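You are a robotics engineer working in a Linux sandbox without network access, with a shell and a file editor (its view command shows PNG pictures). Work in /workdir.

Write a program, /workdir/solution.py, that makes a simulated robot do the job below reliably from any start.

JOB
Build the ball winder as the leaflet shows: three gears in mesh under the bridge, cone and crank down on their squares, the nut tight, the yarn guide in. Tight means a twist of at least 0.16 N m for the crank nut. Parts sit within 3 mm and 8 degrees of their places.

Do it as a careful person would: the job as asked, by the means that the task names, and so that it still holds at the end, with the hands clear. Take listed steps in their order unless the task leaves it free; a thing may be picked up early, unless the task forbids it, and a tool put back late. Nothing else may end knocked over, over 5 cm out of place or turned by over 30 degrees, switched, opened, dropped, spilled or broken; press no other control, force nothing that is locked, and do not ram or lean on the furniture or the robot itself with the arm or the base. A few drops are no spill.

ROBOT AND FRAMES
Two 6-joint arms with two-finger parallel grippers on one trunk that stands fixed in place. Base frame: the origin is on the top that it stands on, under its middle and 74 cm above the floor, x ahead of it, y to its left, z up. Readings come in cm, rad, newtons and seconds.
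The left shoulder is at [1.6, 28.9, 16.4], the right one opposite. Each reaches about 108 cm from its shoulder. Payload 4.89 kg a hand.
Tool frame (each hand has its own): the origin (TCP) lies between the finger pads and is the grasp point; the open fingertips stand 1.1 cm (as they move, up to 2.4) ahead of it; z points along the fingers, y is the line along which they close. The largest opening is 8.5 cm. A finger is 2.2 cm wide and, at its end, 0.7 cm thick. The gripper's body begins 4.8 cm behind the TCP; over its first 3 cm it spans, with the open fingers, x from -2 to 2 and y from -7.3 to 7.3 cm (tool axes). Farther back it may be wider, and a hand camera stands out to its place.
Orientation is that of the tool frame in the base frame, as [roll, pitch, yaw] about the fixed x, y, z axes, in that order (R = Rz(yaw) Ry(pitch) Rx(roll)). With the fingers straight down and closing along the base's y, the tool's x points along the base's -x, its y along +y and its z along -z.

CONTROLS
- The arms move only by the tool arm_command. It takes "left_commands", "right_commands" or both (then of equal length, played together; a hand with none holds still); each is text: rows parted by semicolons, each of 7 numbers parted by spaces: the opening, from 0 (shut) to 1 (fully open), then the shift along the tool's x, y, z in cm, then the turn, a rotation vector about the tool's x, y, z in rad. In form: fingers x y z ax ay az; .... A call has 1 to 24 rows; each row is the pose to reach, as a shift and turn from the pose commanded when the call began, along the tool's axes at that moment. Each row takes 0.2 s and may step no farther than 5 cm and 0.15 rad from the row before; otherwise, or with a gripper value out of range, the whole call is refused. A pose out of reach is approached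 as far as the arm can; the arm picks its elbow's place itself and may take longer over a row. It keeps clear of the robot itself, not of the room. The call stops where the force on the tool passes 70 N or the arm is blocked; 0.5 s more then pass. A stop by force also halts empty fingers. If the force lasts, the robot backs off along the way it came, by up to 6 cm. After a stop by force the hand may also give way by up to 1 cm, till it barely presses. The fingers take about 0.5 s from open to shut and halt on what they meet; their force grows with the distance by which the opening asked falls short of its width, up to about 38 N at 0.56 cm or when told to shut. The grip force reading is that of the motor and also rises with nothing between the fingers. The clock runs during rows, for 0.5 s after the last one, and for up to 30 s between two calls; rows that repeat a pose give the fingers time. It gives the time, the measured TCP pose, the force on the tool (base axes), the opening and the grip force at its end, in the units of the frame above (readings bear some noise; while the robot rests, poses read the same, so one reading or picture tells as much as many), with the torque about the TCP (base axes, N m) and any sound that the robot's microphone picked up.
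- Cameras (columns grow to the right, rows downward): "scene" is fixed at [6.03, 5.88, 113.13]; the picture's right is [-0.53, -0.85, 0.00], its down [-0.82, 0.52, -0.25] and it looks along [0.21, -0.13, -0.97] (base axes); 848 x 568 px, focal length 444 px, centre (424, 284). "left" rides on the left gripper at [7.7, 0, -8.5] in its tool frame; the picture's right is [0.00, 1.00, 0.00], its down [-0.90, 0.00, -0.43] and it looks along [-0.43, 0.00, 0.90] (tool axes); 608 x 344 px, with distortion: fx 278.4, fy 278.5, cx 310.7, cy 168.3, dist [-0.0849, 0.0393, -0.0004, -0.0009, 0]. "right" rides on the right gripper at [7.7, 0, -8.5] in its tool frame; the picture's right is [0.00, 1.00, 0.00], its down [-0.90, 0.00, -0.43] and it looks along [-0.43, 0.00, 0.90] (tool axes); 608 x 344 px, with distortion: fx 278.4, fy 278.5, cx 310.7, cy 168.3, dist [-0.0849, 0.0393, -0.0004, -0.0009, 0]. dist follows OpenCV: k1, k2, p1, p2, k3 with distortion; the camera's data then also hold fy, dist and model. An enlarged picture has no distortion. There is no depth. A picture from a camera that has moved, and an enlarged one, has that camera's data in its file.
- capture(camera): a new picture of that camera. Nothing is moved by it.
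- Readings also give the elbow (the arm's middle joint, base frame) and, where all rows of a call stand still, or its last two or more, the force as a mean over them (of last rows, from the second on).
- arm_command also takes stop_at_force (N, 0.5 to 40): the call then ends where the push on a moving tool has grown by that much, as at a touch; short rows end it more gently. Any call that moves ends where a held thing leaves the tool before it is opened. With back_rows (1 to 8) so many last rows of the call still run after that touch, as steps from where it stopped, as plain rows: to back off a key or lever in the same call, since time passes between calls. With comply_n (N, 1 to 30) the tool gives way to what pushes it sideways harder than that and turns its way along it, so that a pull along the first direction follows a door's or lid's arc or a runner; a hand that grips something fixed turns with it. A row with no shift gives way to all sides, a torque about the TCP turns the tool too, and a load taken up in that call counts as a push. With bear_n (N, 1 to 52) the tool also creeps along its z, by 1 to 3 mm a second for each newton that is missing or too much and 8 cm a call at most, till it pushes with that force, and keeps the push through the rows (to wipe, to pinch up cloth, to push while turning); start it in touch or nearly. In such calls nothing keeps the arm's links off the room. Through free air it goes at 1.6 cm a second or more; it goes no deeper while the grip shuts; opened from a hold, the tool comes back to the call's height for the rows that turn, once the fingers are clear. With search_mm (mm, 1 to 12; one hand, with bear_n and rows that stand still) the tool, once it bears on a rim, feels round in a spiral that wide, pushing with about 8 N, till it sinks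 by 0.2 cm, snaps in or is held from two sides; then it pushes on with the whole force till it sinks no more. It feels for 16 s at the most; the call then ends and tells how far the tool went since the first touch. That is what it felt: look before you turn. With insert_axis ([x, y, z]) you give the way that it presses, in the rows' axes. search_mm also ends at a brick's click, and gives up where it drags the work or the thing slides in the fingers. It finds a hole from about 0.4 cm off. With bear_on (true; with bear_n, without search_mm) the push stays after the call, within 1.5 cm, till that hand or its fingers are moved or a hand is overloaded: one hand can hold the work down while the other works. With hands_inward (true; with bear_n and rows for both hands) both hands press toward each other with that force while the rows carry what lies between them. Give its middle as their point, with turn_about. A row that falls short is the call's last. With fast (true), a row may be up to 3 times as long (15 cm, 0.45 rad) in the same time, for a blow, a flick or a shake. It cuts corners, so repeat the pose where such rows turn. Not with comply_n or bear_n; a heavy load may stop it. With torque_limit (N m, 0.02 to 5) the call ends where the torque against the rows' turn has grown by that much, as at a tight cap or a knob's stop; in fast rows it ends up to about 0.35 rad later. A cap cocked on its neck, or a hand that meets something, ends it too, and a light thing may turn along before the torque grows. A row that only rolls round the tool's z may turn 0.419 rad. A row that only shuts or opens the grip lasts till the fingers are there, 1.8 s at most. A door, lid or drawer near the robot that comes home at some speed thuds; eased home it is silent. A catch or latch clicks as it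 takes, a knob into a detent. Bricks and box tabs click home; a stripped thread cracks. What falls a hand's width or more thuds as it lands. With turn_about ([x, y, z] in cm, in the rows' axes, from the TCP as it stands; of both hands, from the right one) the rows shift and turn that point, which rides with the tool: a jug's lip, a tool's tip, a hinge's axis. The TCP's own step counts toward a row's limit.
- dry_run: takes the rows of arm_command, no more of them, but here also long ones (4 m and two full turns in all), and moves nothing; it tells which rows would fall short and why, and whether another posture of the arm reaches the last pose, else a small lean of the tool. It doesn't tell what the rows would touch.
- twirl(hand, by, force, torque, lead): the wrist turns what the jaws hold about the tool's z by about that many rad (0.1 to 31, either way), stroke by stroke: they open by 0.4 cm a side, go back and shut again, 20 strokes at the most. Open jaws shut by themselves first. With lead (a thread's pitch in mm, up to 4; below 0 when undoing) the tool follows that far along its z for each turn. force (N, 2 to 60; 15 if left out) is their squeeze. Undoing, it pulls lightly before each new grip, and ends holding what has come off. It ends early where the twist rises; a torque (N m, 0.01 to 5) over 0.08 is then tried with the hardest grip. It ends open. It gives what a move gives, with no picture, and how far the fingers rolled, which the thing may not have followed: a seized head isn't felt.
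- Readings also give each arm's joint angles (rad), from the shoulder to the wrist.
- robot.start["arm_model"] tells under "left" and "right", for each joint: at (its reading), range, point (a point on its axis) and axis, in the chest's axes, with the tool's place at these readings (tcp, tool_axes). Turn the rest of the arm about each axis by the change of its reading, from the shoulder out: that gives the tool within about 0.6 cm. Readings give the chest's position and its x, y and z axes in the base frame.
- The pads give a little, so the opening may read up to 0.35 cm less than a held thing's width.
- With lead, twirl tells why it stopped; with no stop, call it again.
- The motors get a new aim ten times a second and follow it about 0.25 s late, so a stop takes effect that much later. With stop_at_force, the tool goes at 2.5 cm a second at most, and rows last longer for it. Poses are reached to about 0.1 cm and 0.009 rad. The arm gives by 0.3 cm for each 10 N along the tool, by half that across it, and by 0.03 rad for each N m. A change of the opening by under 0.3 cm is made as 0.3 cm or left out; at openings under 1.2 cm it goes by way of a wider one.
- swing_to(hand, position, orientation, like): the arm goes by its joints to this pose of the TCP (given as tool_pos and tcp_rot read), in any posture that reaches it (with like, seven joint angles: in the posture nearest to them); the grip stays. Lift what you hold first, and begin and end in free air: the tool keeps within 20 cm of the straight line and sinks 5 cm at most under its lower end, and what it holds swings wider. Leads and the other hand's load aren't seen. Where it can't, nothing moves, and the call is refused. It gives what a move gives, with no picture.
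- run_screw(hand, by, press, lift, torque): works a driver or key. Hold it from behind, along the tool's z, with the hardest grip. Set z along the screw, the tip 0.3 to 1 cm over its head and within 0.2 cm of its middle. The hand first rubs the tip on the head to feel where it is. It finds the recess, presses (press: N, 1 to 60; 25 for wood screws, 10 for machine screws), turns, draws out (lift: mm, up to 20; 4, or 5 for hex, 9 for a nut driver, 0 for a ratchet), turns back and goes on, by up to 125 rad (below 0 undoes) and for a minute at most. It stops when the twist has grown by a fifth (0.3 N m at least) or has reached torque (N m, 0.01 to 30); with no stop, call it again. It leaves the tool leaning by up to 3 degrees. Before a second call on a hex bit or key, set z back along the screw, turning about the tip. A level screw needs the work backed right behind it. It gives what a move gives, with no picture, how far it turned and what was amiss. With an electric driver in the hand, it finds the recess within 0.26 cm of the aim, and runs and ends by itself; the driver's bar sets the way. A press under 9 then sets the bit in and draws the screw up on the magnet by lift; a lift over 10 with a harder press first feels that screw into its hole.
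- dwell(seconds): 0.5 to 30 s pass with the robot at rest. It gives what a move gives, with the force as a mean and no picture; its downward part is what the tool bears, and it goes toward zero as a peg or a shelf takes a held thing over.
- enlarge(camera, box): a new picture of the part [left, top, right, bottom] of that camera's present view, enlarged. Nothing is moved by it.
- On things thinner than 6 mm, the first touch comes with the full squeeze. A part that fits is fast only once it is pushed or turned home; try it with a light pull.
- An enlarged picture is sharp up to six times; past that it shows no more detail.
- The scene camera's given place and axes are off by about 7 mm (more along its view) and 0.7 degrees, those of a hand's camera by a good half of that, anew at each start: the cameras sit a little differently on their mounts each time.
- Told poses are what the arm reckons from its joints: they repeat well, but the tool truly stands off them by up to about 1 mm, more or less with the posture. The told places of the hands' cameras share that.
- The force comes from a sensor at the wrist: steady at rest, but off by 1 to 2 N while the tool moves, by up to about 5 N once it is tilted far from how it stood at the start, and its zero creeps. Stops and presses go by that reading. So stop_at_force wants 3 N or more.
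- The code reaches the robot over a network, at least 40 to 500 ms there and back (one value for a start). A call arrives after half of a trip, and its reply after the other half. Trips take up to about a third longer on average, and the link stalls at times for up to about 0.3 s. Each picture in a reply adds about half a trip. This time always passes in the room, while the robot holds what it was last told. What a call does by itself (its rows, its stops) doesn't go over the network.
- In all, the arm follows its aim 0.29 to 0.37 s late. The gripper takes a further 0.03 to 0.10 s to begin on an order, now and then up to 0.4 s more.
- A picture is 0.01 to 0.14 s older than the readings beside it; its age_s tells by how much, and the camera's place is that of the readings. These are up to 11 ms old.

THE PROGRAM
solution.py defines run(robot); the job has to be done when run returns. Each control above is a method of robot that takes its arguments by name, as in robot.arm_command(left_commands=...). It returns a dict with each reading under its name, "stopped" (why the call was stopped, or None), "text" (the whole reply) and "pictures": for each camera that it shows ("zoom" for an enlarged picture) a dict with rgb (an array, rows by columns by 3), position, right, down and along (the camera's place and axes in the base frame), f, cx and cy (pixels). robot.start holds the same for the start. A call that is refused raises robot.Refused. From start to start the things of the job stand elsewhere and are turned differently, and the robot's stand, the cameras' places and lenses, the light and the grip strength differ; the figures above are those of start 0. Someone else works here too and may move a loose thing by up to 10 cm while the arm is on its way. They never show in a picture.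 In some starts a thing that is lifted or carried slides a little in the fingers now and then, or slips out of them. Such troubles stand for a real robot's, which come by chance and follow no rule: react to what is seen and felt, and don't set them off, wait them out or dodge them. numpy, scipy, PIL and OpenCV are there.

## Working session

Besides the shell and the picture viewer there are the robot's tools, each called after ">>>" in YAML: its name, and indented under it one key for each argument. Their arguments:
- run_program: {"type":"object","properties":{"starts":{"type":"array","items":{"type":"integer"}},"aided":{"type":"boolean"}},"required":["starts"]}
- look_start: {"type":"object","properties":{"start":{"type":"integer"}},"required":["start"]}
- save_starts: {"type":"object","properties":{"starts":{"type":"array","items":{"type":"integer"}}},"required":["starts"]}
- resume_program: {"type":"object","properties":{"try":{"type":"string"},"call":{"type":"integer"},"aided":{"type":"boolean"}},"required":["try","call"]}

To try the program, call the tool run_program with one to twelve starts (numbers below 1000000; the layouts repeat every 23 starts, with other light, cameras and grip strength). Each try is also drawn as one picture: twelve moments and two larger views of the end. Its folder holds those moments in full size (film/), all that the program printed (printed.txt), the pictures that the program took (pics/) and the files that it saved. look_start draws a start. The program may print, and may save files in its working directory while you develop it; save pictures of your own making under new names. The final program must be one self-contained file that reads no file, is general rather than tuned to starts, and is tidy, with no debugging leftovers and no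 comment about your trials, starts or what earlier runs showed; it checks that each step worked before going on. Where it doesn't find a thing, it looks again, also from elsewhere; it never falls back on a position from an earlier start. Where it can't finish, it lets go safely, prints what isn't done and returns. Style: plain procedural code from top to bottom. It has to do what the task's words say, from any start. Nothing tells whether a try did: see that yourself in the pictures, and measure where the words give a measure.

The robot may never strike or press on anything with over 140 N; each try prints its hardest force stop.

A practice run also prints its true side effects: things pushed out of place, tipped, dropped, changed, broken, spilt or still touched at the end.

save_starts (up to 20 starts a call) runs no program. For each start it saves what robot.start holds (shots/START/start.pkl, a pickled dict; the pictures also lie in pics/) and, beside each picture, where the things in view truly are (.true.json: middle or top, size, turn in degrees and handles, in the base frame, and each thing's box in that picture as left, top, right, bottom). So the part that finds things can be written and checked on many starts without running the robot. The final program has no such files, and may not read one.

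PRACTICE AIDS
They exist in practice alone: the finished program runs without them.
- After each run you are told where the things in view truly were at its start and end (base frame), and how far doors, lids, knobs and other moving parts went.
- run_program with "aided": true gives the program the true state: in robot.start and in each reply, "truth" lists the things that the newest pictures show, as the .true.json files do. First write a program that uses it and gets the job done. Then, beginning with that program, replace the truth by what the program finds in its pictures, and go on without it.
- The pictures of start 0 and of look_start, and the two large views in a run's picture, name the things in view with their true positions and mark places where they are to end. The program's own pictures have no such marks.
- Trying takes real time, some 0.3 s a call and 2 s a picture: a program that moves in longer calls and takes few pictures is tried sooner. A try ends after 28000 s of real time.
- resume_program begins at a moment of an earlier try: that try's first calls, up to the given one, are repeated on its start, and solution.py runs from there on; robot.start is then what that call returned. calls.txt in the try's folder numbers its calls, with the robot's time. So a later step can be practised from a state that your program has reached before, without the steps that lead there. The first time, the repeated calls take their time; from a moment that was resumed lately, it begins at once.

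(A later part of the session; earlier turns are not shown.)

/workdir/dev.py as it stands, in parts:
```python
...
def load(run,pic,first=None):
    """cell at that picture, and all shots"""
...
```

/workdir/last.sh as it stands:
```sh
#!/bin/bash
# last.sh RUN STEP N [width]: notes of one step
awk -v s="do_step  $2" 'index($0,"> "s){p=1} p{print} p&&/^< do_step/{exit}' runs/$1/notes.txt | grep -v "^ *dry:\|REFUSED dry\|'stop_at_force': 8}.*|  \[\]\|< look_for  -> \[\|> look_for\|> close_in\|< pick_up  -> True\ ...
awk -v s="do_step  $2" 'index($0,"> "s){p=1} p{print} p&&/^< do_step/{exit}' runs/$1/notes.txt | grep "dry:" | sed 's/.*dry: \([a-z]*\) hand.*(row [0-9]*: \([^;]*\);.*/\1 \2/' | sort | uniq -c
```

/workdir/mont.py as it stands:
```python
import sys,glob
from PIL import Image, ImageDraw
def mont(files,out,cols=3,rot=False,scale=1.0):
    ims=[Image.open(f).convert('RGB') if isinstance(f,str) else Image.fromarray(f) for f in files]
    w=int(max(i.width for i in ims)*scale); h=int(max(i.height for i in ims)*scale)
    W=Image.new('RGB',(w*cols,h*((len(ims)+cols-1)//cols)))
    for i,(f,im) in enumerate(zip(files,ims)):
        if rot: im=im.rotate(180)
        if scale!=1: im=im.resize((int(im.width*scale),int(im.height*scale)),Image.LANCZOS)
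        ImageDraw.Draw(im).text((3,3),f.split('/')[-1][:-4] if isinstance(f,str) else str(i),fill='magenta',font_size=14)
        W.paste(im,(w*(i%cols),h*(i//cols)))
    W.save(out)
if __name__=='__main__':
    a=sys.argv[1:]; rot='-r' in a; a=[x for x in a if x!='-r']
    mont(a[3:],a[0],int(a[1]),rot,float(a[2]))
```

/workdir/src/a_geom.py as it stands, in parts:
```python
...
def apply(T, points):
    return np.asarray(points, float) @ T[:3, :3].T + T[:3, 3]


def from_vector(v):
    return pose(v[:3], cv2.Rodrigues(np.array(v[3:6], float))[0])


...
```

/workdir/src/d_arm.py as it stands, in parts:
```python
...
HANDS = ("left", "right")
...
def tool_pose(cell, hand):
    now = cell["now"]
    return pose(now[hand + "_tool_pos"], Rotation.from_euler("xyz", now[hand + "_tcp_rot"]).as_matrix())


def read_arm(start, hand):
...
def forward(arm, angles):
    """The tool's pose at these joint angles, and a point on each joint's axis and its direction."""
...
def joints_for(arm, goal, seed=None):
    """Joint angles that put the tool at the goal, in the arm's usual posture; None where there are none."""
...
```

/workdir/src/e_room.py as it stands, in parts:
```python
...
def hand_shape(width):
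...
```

```bash
cd /workdir && echo == 11; ./last.sh 022_start11 crank 16; echo == 1; ./last.sh 022_start1 nut 6; echo == 5;  ./last.sh 022_start5 nut 6;  ./last.sh 022_start5 crank 26
```

```text
== 11
> do_step crank #179 t=254
 = locate crank [pic40] (15.70 -35.24 0.00 h-70.0 t0.0) -> [0.70 (15.48 -35.12 -0.06 h-67.7 t1.0)] 
 refined crank [pic40 pic41] 0.71 (15.51 -35.11 0.00 h-67.7 t0.5) by [ 0. -0.01 0.05] [ 0.48 -0.48 0.05]
 < close_in -> plan[right direct=False cost=16.9 w=3.4/5.6 G=(5.23 0.70 4.45 h75.0 t30.0)] (4s)
 > put_down crank plan[right direct=False cost=16.9 w=3.4/5.6 G=(5.23 0.70 4.45 h75.0 t30.0)] #203 t=273
 refined crank [pic42] 0.69 (15.54 -35.11 0.53 h-67.9 t1.2) by [0.06 0.01 0.1 ] [ 0.9 -0.59 -0.26]
 #234 t=282 {stop_at_force: 5} [18.14, -39.74, 4.36] F [0.6, -2.5, -0.7] M [0.22, 0.2, -0.16] w 1.6 | row 4 (right hand) []
 < put_down -> None (4s)
 = locate crank [pic43] (15.55 -35.11 0.08 h-67.9 t1.2) -> [0.66 (15.55 -35.19 0.02 h-68.5 t0.8)] 
 refined crank [pic43 pic44] 0.67 (15.57 -35.19 0.06 h-68.1 t0.3) by [0.01 0.02 0.06] [-0.32 -0.43 0.36]
 < close_in -> plan[right direct=False cost=17.3 w=3.4/5.6 G=(5.23 0.70 4.45 h75.0 t30.0)] (4s)
 > put_down crank plan[right direct=False cost=17.3 w=3.4/5.6 G=(5.23 0.70 4.45 h75.0 t30.0)] #260 t=302
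 refined crank [pic45] 0.62 (15.60 -35.19 0.10 h-68.6 t0.9) by [ 0. 0.05 -0.06] [-0.33 0.33 -0.63]
 #287 t=308 {stop_at_force: 5} [18.21, -39.79, 4.52] F [0.7, -2.8, -0.4] M [0.25, 0.19, -0.18] w 1.6 | row 3 (right hand) []
 < put_down -> None 
 = locate crank [pic46] (15.59 -35.18 0.01 h-68.7 t1.0) -> [0.66 (15.61 -35.24 0.04 h-69.0 t0.8)] 
    256 right the arm would meet the robot's body
== 1
> do_step nut #178 t=260
 = locate nut [pic40] (23.85 -32.00 0.90 h11.2 t0.0) -> [0.79 (23.69 -32.01 1.00 h-2.1 t0.4)] 
 < close_in -> None (16s)
 = locate nut [pic41] (23.69 -32.01 1.00 h-2.1 t0.4) -> [0.77 (23.69 -32.01 0.99 h-2.2 t0.5)] 
 < close_in -> None (15s)
 = locate nut [pic42] (23.69 -32.01 0.99 h-2.2 t0.5) -> [0.79 (23.68 -32.01 0.99 h-2.2 t0.3)] 
    600 left the arm would meet the other arm
== 5
> do_step nut #334 t=324
 = locate nut [pic43] (24.80 -28.80 0.90 h11.2 t0.0) -> [0.73 (24.84 -28.71 1.02 h6.4 t0.3)] 
 < close_in -> None (17s)
 = locate nut [pic44] (24.84 -28.71 1.02 h6.4 t0.3) -> [0.72 (24.83 -28.71 1.03 h6.4 t0.4)] 
 < close_in -> None (16s)
 = locate nut [pic45] (24.83 -28.71 1.03 h6.4 t0.4) -> [0.71 (24.83 -28.70 1.03 h6.4 t0.3)] 
    528 left the arm would meet the other arm
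     72 right the arm would meet the robot's body
> do_step crank #239 t=242
 = locate crank [pic34] (8.66 -25.58 0.00 h30.0 t0.0) -> [0.70 (8.62 -25.52 0.14 h31.5 t0.3)] 
 refined crank [pic34 pic35] 0.69 (8.61 -25.53 0.17 h31.6 t0.3) by [-0.02 -0.01 0.03] [-0.11 -0.06 0.09]
 < close_in -> plan[right direct=False cost=12.2 w=3.4/5.6 G=(5.28 0.06 4.62 h15.0 t10.0)] (6s)
 > put_down crank plan[right direct=False cost=12.2 w=3.4/5.6 G=(5.28 0.06 4.62 h15.0 t10.0)] #301 t=276
 refined crank [pic36] 0.73 (8.56 -25.56 2.60 h32.4 t1.2) by [-0.05 0.08 -0.09] [-1.16 0.98 0.58]
 #306 t=283 {stop_at_force: 5} [30.54, -19.13, 5.73] F [0.1, 0.6, 0.6] M [-0.04, -0.03, 0.01] w 1.6 | row 11 (right hand) []
 < put_down -> None 
 = locate crank [pic37] (25.33 -19.08 0.93 h-0.1 t0.4) -> [0.76 (25.32 -19.16 1.07 h-0.2 t0.3)] 
 = is_seated crank -> False off [ 2.63 -27.39 -4.94 -0.31 -0.1 -0.3 ] 
 refined crank [pic37 pic38] 0.68 (25.30 -19.15 1.03 h-0.2 t0.6) by [ 0.01 0. -0.07] [0.11 0.66 0.04]
 < close_in -> plan[right direct=True cost=2.1 w=4.4/6.6 G=(2.20 0.00 2.70 h0.0 t0.0)] 
 = follow_base [pic39] -> True (22.68 1.94 0.01 h-0.0 t0.0) sup 0.72 
 refined crank [pic40] 0.69 (22.48 8.16 9.65 h179.9 t1.1) by [-0.13 -0.03 0. ] [ 0.2 0.77 -0.01]
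 #328 t=317 {comply_n: 2, stop_at_force: 18} [20.66, 8.22, 8.69] F [-1.0, -0.7, 5.0] M [-0.07, -0.1, -0.01] w 2.6 | []
 < push_home -> True 
 < fit_part -> True 
 = follow_base [pic41] -> True (22.68 1.98 0.01 h0.0 t0.0) sup 0.81 
 refined crank [pic42] 0.70 (22.81 8.20 6.16 h-179.9 t4.7) by [-0.1 -0.01 -0.03] [ 0.14 -4.59 0.24]
 = is_seated crank -> True off [-0.13 0. 0.14 -0.19 4.71 0.07] 
 < sits_right -> True 
< do_step -> True (9s)
     40 left the arm would meet the other arm
      8 right the arm would meet the robot's body
```

```bash
cd /workdir && cat > t12.py <<'EOF'
from dev import *
import re
rows=[]
for run in sorted(glob.glob('runs/022_*')+glob.glob('runs/013_*')+glob.glob('runs/021_*')):
    L=pickle.load(open(run+'/log.pkl','rb')); start=L[0][2]; now=start; seen=set()
    arm={h:read_arm(start,h) for h in HANDS}
    for n,kw,o in L[1:]:
        if isinstance(o,dict) and 'left_tool_pos' in o and n!='dry_run': now=o
        if n=='dry_run' and isinstance(o,dict):
            k=list(kw)[0]; hand=k.split('_')[0]
            if kw[k][:300] in seen: continue
            seen.add(kw[k][:300])
            T0=tool_pose(dict(now=now),hand); R=np.array([[float(x) for x in r.split()] for r in kw[k].split(';')])
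            m=re.search(r'\(row (\d+): ([^;]*);',o['text']); first=int(m.group(1)) if m else 99; why=m.group(2) if m else ''
            other=HANDS[hand=='left']; qo=np.array(now[other+'_joint angles'])[arm[other]['real']]
            for i,r in enumerate(R[:first]):
                if m is None and i%3: continue
                if m and i<first-3: continue
                T=T0@from_vector(r[1:]); q=joints_for(arm[hand],T)
                if q is not None: rows.append((hand,T,q,r[0]*8.5,why if i==first-1 else '',qo,arm))
pickle.dump(rows,open('dry.pkl','wb'))
from collections import Counter
print(Counter(r[4] for r in rows))
a=rows[0][6]['right']; print(a['at']); print(a['point']); print(a['axis']); print(a['tool'])
EOF
python3 t12.py
```

```text
Counter({'': 4463, 'the arm would meet the other arm': 1261, "the arm would meet the robot's body": 564})
[-0.356 -0.223  2.01   1.787  1.571 -0.356]
[[  6.   -41.99  16.39]
 [ 10.8  -29.05  16.39]
 [ -2.56 -38.06  57.84]
 [ 33.33 -51.39  49.44]
 [ 37.75 -39.49  49.44]
 [ 47.13 -42.97  39.45]]
[[ 0.     0.     1.   ]
 [ 0.348  0.937  0.   ]
 [ 0.348  0.937  0.   ]
 [-0.348 -0.937  0.   ]
 [-0.937  0.348 -0.   ]
 [ 0.     0.    -1.   ]]
[[ -1.    -0.     0.    47.13]
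 [ -0.     1.     0.   -42.97]
 [ -0.    -0.    -1.    25.24]
 [  0.     0.     0.     1.  ]]
```

```bash
cd /workdir && cat > t13.py <<'EOF'
from dev import *
rows=pickle.load(open('dry.pkl','rb'))
def seg(p,a,b):
    t=np.clip((p-a)@(b-a)/((b-a)@(b-a)),0,1); return np.linalg.norm(p-a-t[:,None]*(b-a),axis=1)
F=[];Y=[]
for hand,T,q,w,why,qo,arm in rows:
    if 'other' in why: continue
    _,P,A=forward(arm[hand],q); n=A[1]
    caps=dict(base=(P[0]*(1,1,0),P[0]),sh=(P[0],P[1]),up=(P[1],P[2]+13.1*n),mast=(np.array([0,0,0.]),np.array([0,0,90.])))
    sk=apply(T,hand_shape(round(w,1))['skin'][::3])
    pts=dict(hand=sk,axis=apply(T,[(0,0,z) for z in (-5,-10,-15,-20,-24)]),wrist=np.linspace(P[3],P[4],4),cam=apply(T,[(8,0,-10)]))
    F.append([seg(p,*c).min() for p in pts.values() for c in caps.values()]); Y.append(bool(why))
    names=[a+'-'+b for a in pts for b in caps]
F=np.array(F);Y=np.array(Y)
left=Y.copy()
for j,nm in enumerate(names): print(nm,'ok min %.1f %.1f'%(F[~Y,j].min(),np.percentile(F[~Y,j],0.5)),' bad pct',np.percentile(F[Y,j],[5,50,95]).round(1),'explains',(F[Y,j]<F[~Y,j].min()+0.3).sum())
lo=F[~Y].min(0); ex=(F[Y]<lo+0.3).any(1); print(ex.sum(),Y.sum())
bad=[r for r in rows if r[4] and 'other' not in r[4]]
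for r,f,e in list(zip(bad,F[Y],ex))[::9]:
    if not e: print(r[0],r[1][:3,3].round(0),r[2].round(2),names[(f-lo).argmin()],(f-lo).min().round(1))
EOF
python3 t13.py | head -50
```

```text
hand-base ok min 7.4 10.0  bad pct [ 8.  11.  16.3] explains 3
hand-sh ok min 5.4 6.8  bad pct [ 5.2  7.  11.4] explains 47
hand-up ok min 6.3 7.1  bad pct [ 5.9  8.4 11.7] explains 64
hand-mast ok min 7.5 14.6  bad pct [28.2 38.6 42.5] explains 0
axis-base ok min 15.0 16.9  bad pct [14.9 17.7 23. ] explains 166
axis-sh ok min 11.5 12.4  bad pct [11.9 13.6 18.8] explains 27
axis-up ok min 11.5 12.5  bad pct [12.  14.1 18.8] explains 22
axis-mast ok min 14.2 22.3  bad pct [37.8 44.8 49.9] explains 0
wrist-base ok min 17.3 17.6  bad pct [14.9 21.2 29.2] explains 126
wrist-sh ok min 17.3 17.6  bad pct [14.8 21.2 29.2] explains 126
wrist-up ok min 15.9 16.2  bad pct [13.7 19.4 26.1] explains 126
wrist-mast ok min 6.9 17.5  bad pct [32.2 41.1 49.6] explains 0
cam-base ok min 10.8 14.0  bad pct [11.4 16.4 27.7] explains 4
cam-sh ok min 8.8 10.2  bad pct [ 8.8 11.  21.9] explains 45
cam-up ok min 9.8 10.5  bad pct [ 9.2 12.5 21.9] explains 67
cam-mast ok min 14.0 18.0  bad pct [31.6 43.3 49. ] explains 0
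368 564
right [ 22. -42.  15.] [-0.65 -0.93  2.54  1.5   1.73  1.17] hand-sh 1.2
right [ 22. -43.  15.] [-0.8  -0.87  2.52  1.46  1.69  1.02] hand-sh 1.7
right [ 21. -40.  17.] [-0.53 -0.93  2.5   1.44  1.72  1.25] hand-sh 1.6
right [ 22. -41.  19.] [-0.71 -0.89  2.42  1.33  1.67  1.09] hand-sh 1.7
right [ 22. -41.  14.] [-0.62 -0.86  2.55  1.51  1.69  1.14] hand-sh 1.4
right [ 14. -57.  10.] [-1.67 -0.86  2.67  1.76  1.75 -1.66] hand-up 1.7
right [ 13. -57.  13.] [-1.71 -0.88  2.61  1.65  1.74 -1.86] hand-sh 1.8
right [ 21. -39.  13.] [-0.43 -0.64  2.51  1.5   1.75  1.72] hand-up 1.8
right [ 21. -43.  13.] [-0.9  -0.61  2.5   1.36  1.66 -0.15] axis-sh 0.6
right [ 21. -39.  16.] [-0.44 -0.67  2.44  1.4   1.75  1.71] hand-sh 2.1
right [ 21. -40.  19.] [-0.55 -0.71  2.37  1.29  1.73  1.93] hand-up 1.9
right [ 20. -43.  19.] [-0.9  -0.65  2.36  1.18  1.67 -0.17] hand-up 1.6
right [ 21. -39.  11.] [-0.36 -0.62  2.55  1.58  1.77  1.49] hand-sh 2.2
right [ 28. -41.   7.] [-0.97 -0.65  2.7   1.76  1.36  0.62] wrist-up 1.0
left [24. 39. 11.] [-0.42 -0.8   2.62  1.72  1.71 -0.93] hand-up 2.2
left [22. 41. 21.] [-0.76 -0.93  2.39  1.29  1.63 -1.5 ] hand-up 0.7
left [21. 37. 15.] [-0.54 -0.92  2.52  1.4   1.65 -0.28] axis-sh 0.7
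left [22. 37. 17.] [-0.4  -0.81  2.46  1.44  1.67 -1.23] hand-up 2.0
```

```bash
cd /workdir && wc -l src/*.py devtail.py dev.py && cat build.sh && cat src/a_geom.py src/b_parts.py
```

```text
  167 src/a_geom.py
   86 src/b_parts.py
  149 src/c_fit.py
  113 src/d_arm.py
  135 src/e_room.py
  122 src/f_find.py
  165 src/g_look.py
  125 src/h_task.py
  107 src/i_hold.py
  185 src/j_fit.py
   87 devtail.py
   83 dev.py
 1524 total
#!/bin/bash
cd /workdir; cat src/*.py "$@" > solution.py; python3 -m pyflakes solution.py 2>/dev/null; python3 -c "compile(open('solution.py').read(),'s','exec')"
from functools import lru_cache

import cv2
import numpy as np
from scipy.optimize import least_squares
from scipy.spatial import ConvexHull
from scipy.spatial.transform import Rotation

# ---------------------------------------------------------------- poses (4 x 4, cm, degrees)

UP = np.array([0.0, 0.0, 1.0])


def unit(v):
    return np.asarray(v, float) / max(np.linalg.norm(v), 1e-12)


def pose(place=(0, 0, 0), axes=np.eye(3)):
    T = np.eye(4)
    T[:3, :3], T[:3, 3] = axes, place
    return T


def shift(x=0.0, y=0.0, z=0.0):
    return pose((x, y, z))


def turn(axis, degrees):
    return pose(axes=cv2.Rodrigues(unit(axis) * np.radians(degrees))[0])


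def spin(degrees):
    return turn(UP, degrees)


def inv(T):
    return pose(-T[:3, :3].T @ T[:3, 3], T[:3, :3].T)


def apply(T, points):
    return np.asarray(points, float) @ T[:3, :3].T + T[:3, 3]


def from_vector(v):
    return pose(v[:3], cv2.Rodrigues(np.array(v[3:6], float))[0])


def to_vector(T):
    return np.r_[T[:3, 3], Rotation.from_matrix(T[:3, :3]).as_rotvec()]


def angle_between(a, b):
    return np.degrees(np.arccos(np.clip(unit(a) @ unit(b), -1, 1)))


def tilt_of(T):
    return angle_between(T[:3, 2], UP)


def heading(T):
    return np.degrees(np.arctan2(T[1, 0] - T[0, 1], T[0, 0] + T[1, 1]))


def wrap(degrees, period=360.0):
    return (degrees + period / 2) % period - period / 2


def leaning_to(direction):
    """The shortest turn that brings the z axis into this direction."""
    axis = np.cross(UP, direction)
    return turn(axis if np.linalg.norm(axis) > 1e-9 else (1, 0, 0), angle_between(UP, direction))


# ---------------------------------------------------------------- shapes

def ring(radius, z, x=0.0, y=0.0, n=36):
    a = np.arange(n) * 2 * np.pi / n
    return np.c_[x + radius * np.cos(a), y + radius * np.sin(a), np.full(n, z)]


def rect(half_x, half_y, z, x=0.0, y=0.0):
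    return np.array([[x + a * half_x, y + b * half_y, z] for a, b in ((1, 1), (-1, 1), (-1, -1), (1, -1))])


def lathe(profile, x=0.0, y=0.0, n=36):
    return np.vstack([ring(radius, z, x, y, n) for radius, z in profile])


def block(half_x, half_y, low, high, x=0.0, y=0.0):
    return np.vstack([rect(half_x, half_y, low, x, y), rect(half_x, half_y, high, x, y)])


def rounded(half_x, half_y, low, high, r, x=0.0, y=0.0):
    corners = block(half_x - r, half_y - r, low + r, high - r, x, y)
    ways = np.array([unit(np.array(v) - 1.0) for v in np.ndindex(3, 3, 3) if v != (1, 1, 1)])
    return (corners[:, None] + r * ways).reshape(-1, 3)


def planes_of(points):
    return np.unique(ConvexHull(points).equations.round(6), axis=0)


def thinned(points, spacing):
    return points[np.unique(np.round(points / spacing), axis=0, return_index=True)[1]]


def make_shape(solids, smooth=(), rims=(), bulk=None, spacing=0.15):
    """A thing made of convex solids (smooth ones show no creases) and the rims of holes (points, normal, depth).

    Points along its edges are matched to pictures; its bulk is a plainer outline that hides and hinders others."""
    edges = []
    for k, points in enumerate([*solids, *smooth]):
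        hull = ConvexHull(points)
        face, side = np.nonzero(hull.neighbors > np.arange(len(hull.neighbors))[:, None])
        n1, n2 = hull.equations[face, :3], hull.equations[hull.neighbors[face, side], :3]
        a, b = (points[hull.simplices[face, (side + s) % 3]] for s in (1, 2))
        bend = (n1 * n2).sum(1)
        edges.append(np.c_[a, b, n1, n2, (bend < 0.9) & (k < len(solids)), 0 * bend][bend < 0.99999])
    for points, normal, depth in rims:
        edges.append(np.c_[points, np.roll(points, 1, 0), np.tile((*normal, *normal, 1, depth), (len(points), 1))])
    edges = np.vstack(edges)
    span = edges[:, 3:6] - edges[:, :3]
    length = np.linalg.norm(span, axis=1)
    count = np.maximum(1, np.round(length / spacing)).astype(int)
    own = np.repeat(np.arange(len(edges)), count)
    part = (np.concatenate([np.arange(c) for c in count]) + 0.5) / count[own]
    point, n1, n2 = edges[own, :3] + span[own] * part[:, None], edges[own, 6:9], edges[own, 9:12]
    planes, bend = [planes_of(p) for p in [*solids, *smooth]], (n1 * n2).sum(1, keepdims=True)
    beyond = [point + 0.02 * (a - bend * b) - 0.002 * b for a, b in ((n1, n2), (n2, n1))]
    real = (bend[:, 0] > 0.9) | (np.minimum(*(clearance(planes, p) for p in beyond)) > 0)
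    own, point, n1, n2 = own[real], point[real], n1[real], n2[real]
    corners = np.vstack([*solids, *smooth])
    low, high, bulk = corners.min(0), corners.max(0), bulk or [*solids, *smooth]
    return dict(point=point, tangent=span[own] / length[own, None], n1=n1, n2=n2, sharp=edges[own, 12] > 0,
                level1=(point * n1).sum(1), level2=(point * n2).sum(1),
                weight=np.minimum(1.0, length[own] / count[own] / spacing),
                lifted=point + (0.012 + edges[own, 13:] / 2) * (n1 + n2),
                planes=planes, corners=corners[ConvexHull(corners).vertices],
                lumps=bulk, bulk=[planes_of(p) for p in bulk], skin=thinned(point, 0.4),
                middle=(low + high) / 2, size=np.linalg.norm(high - low))


def move_planes(T, solids):
    return [planes @ inv(T) for planes in solids]


def stacked(solids):
    return np.vstack(solids).astype(np.float32), np.cumsum([0] + [len(p) for p in solids[:-1]])


def crosses(solids, starts, ends):
    """Which of the lines from starts to ends pass through one of the solids."""
    planes, first = stacked(solids)
    height = planes[:, :3] @ starts.T.astype(np.float32) + planes[:, 3:]
    rate = planes[:, :3] @ (ends - starts).T.astype(np.float32)
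    t = -height / np.where(np.abs(rate) < 1e-9, np.float32(1e-9), rate)
    enter = np.maximum.reduceat(np.where(rate <= -1e-9, t, 0), first)
    leave = np.minimum.reduceat(np.where(rate > -1e-9, t, 1), first)
    return (np.maximum(enter, 0) < np.minimum(leave, 1)).any(0)


def clearance(solids, points):
    """How far each point stays outside all of the solids (below 0: inside one)."""
    planes, first = stacked(solids)
    return np.maximum.reduceat(planes[:, :3] @ points.T.astype(np.float32) + planes[:, 3:], first).min(0)


# ---------------------------------------------------------------- the kit

BOARD_TOP = 0.9
AXLES = dict(large=6.22, idler=-0.16, small=-4.44)
TEETH = dict(large=24, idler=18, small=10)
DOWELS = (-7.62, 11.32)
SOCKET = -11.23
STAND = (-2.0, -31.0)
THREAD_START, THREAD_END, PITCH = 8.05, 7.25, 0.125
TIGHT = 0.16


def board_shape():
    rests = [rounded(2.9, 0.5, 0.7, 1.7, 0.08, 3.5, y) for y in (-6.0, 6.0)]
    strips = [rounded(2.0, 0.5, 0.7, 1.7, 0.08, -11.5, y) for y in (-19.5, -24.2)]
    return make_shape([], [block(16, 41, 0, BOARD_TOP), rounded(1.3, 1.8, 0.7, 2.7, 0.08, *STAND), *rests, *strips],
                      spacing=0.4)


def base_shape():
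    pins = [(y, 0.9, 2.4, 0.4, top) for y, top in zip(AXLES.values(), (8.5, 4.8, 7.0))]
    pins += [(y, 0.8, 5.0, 0.3, 5.9) for y in DOWELS]
    solids, bulk = [], [block(4.79, 13.0, BOARD_TOP, 2.1), block(1.2, 1.2, 2.0, 3.97, 0, SOCKET)]
    for y, foot, shoulder, radius, top in pins:
        solids += [lathe([(foot, 2.05), (foot, shoulder)], 0, y),
                   lathe([(radius, shoulder - 0.03), (radius, top - 0.16), (radius - 0.12, top)], 0, y, 24)]
        bulk += [lathe([(foot, 2.05), (foot, shoulder)], 0, y, 12), lathe([(radius, 2.05), (radius, top)], 0, y, 8)]
    smooth = [rounded(4.79, 13.0, BOARD_TOP, 2.1, 0.1), rounded(1.2, 1.2, 1.5, 3.97, 0.1, 0, SOCKET)]
    return make_shape(solids, smooth, [(rect(0.5, 0.31, 3.97, 0, SOCKET), UP, 0)], bulk)


def gear_shape(teeth, hub, top):
    root, tip = 0.15 * teeth - 0.35, 0.15 * teeth + 0.27
    flank = [(root - 0.06, 0.24), (root + 0.25, 0.215), (tip, 0.07)]
    tooth = np.array([(x, s * y, z) for x, y in flank for s in (1, -1) for z in (0.16, 0.84)]
                     + [(x, s * 0.075, z) for x in (root - 0.06, tip - 0.03) for s in (1, -1) for z in (0, 1)])
    solids = [lathe([(root, 0), (root, 1)], n=48), lathe([(1.1, 0.95), (1.1, hub - 0.1), (1.0, hub)])]
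    solids += [apply(spin(360 * k / teeth), tooth) for k in range(teeth)]
    bulk = [lathe([(tip, 0), (tip, 1)], n=20), lathe([(1.1, 0), (1.1, hub)], n=12)]
    if top > hub:
        solids.append(np.vstack([block(0.7, 0.7, hub - 0.05, top - 0.155), rect(0.58, 0.58, top)]))
        bulk.append(solids[-1])
    return make_shape(solids, [], [(ring(0.42, top, n=24), UP, 0)], bulk, 0.12)


def bridge_shape():
    holes = [(-9.47, 0.34), (9.47, 0.34), (-6.28, 1.18), (4.36, 1.18)]
    rims = [(ring(r + more, z, 0, y), UP, 0.9 - z) for y, r in holes for more, z in ((0.12, 0.9), (0, 0.76))]
    return make_shape([], [rounded(1.89, 10.66, 0, 0.9, 0.1)], rims, spacing=0.2)


def crank_shape():
    knob = lathe([(0.33, 1.18), (0.81, 2.2), (0.81, 4.2), (0.62, 4.4)], 5.04, 0, 24)
    rims = [(rect(0.78, 0.78, 1.2), UP, 0), (rect(0.82, 0.82, 0), -UP, 0)]
    return make_shape([], [rounded(3.7, 1.3, 0, 1.2, 0.1, 2.35), knob], rims)


def nut_shape():
    knurl, boss = [(0.9, 0.45), (1.45, 0.58), (1.45, 1.7), (1.245, 1.9)], lathe([(0.89, 0), (0.89, 0.5)], n=24)
    rims = [(ring(0.51, 1.9, n=16), UP, 0), (ring(0.51, 0, n=16), -UP, 0)]
    solids = [apply(spin(way), lathe(knurl, n=8)) for way in (11.25, -11.25)]
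    return make_shape([*solids, boss], [], rims, [0.97 * lathe(knurl, n=16), boss], 0.08)


def cone_shape():
    outline = [[(4.0, 0), (4.0, 0.5)], [(2.14, 0.48), (1.75, 7.6), (1.41, 8.0)]]
    rims = [(ring(2.16, 0.5), UP, 0), (ring(1.76, 7.6), UP, 0)]
    rims += [(rect(0.83, 0.83, 0), -UP, 0), (rect(0.72, 0.72, 0.15), -UP, 0.15)]
    return make_shape([lathe(p, n=48) for p in outline], [], rims, [lathe(p, n=16) for p in outline], 0.2)


def guide_shape():
    wire = ring(0.19, 0, 0.9, 0, 8)[:, [0, 2, 1]]
    bead = np.vstack([wire, apply(spin(30), wire)])
    eye = [apply(shift(0, 0, 9.35) @ turn((1, 0, 0), 90) @ spin(30 * k), bead) for k in range(12)]
    post = [rounded(0.69, 0.6, 1.43, 8.37, 0.08), np.vstack([rect(0.4, 0.18, 0), block(0.49, 0.28, 0.1, 1.45)])]
    return make_shape([], post + eye, bulk=post + [np.vstack(eye)])


SHAPES = dict(board=board_shape(), base=base_shape(), large=gear_shape(24, 3.6, 4.8), idler=gear_shape(18, 2.4, 2.4),
              small=gear_shape(10, 3.6, 4.8), bridge=bridge_shape(), crank=crank_shape(), nut=nut_shape(),
              cone=cone_shape(), guide=guide_shape())
SQUARE = make_shape([np.vstack([block(0.7, 0.7, 3.6, 4.645), rect(0.58, 0.58, 4.8)])], spacing=0.1)
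STEPS = ("large", "idler", "small", "bridge", "crank", "nut", "cone", "guide")
```

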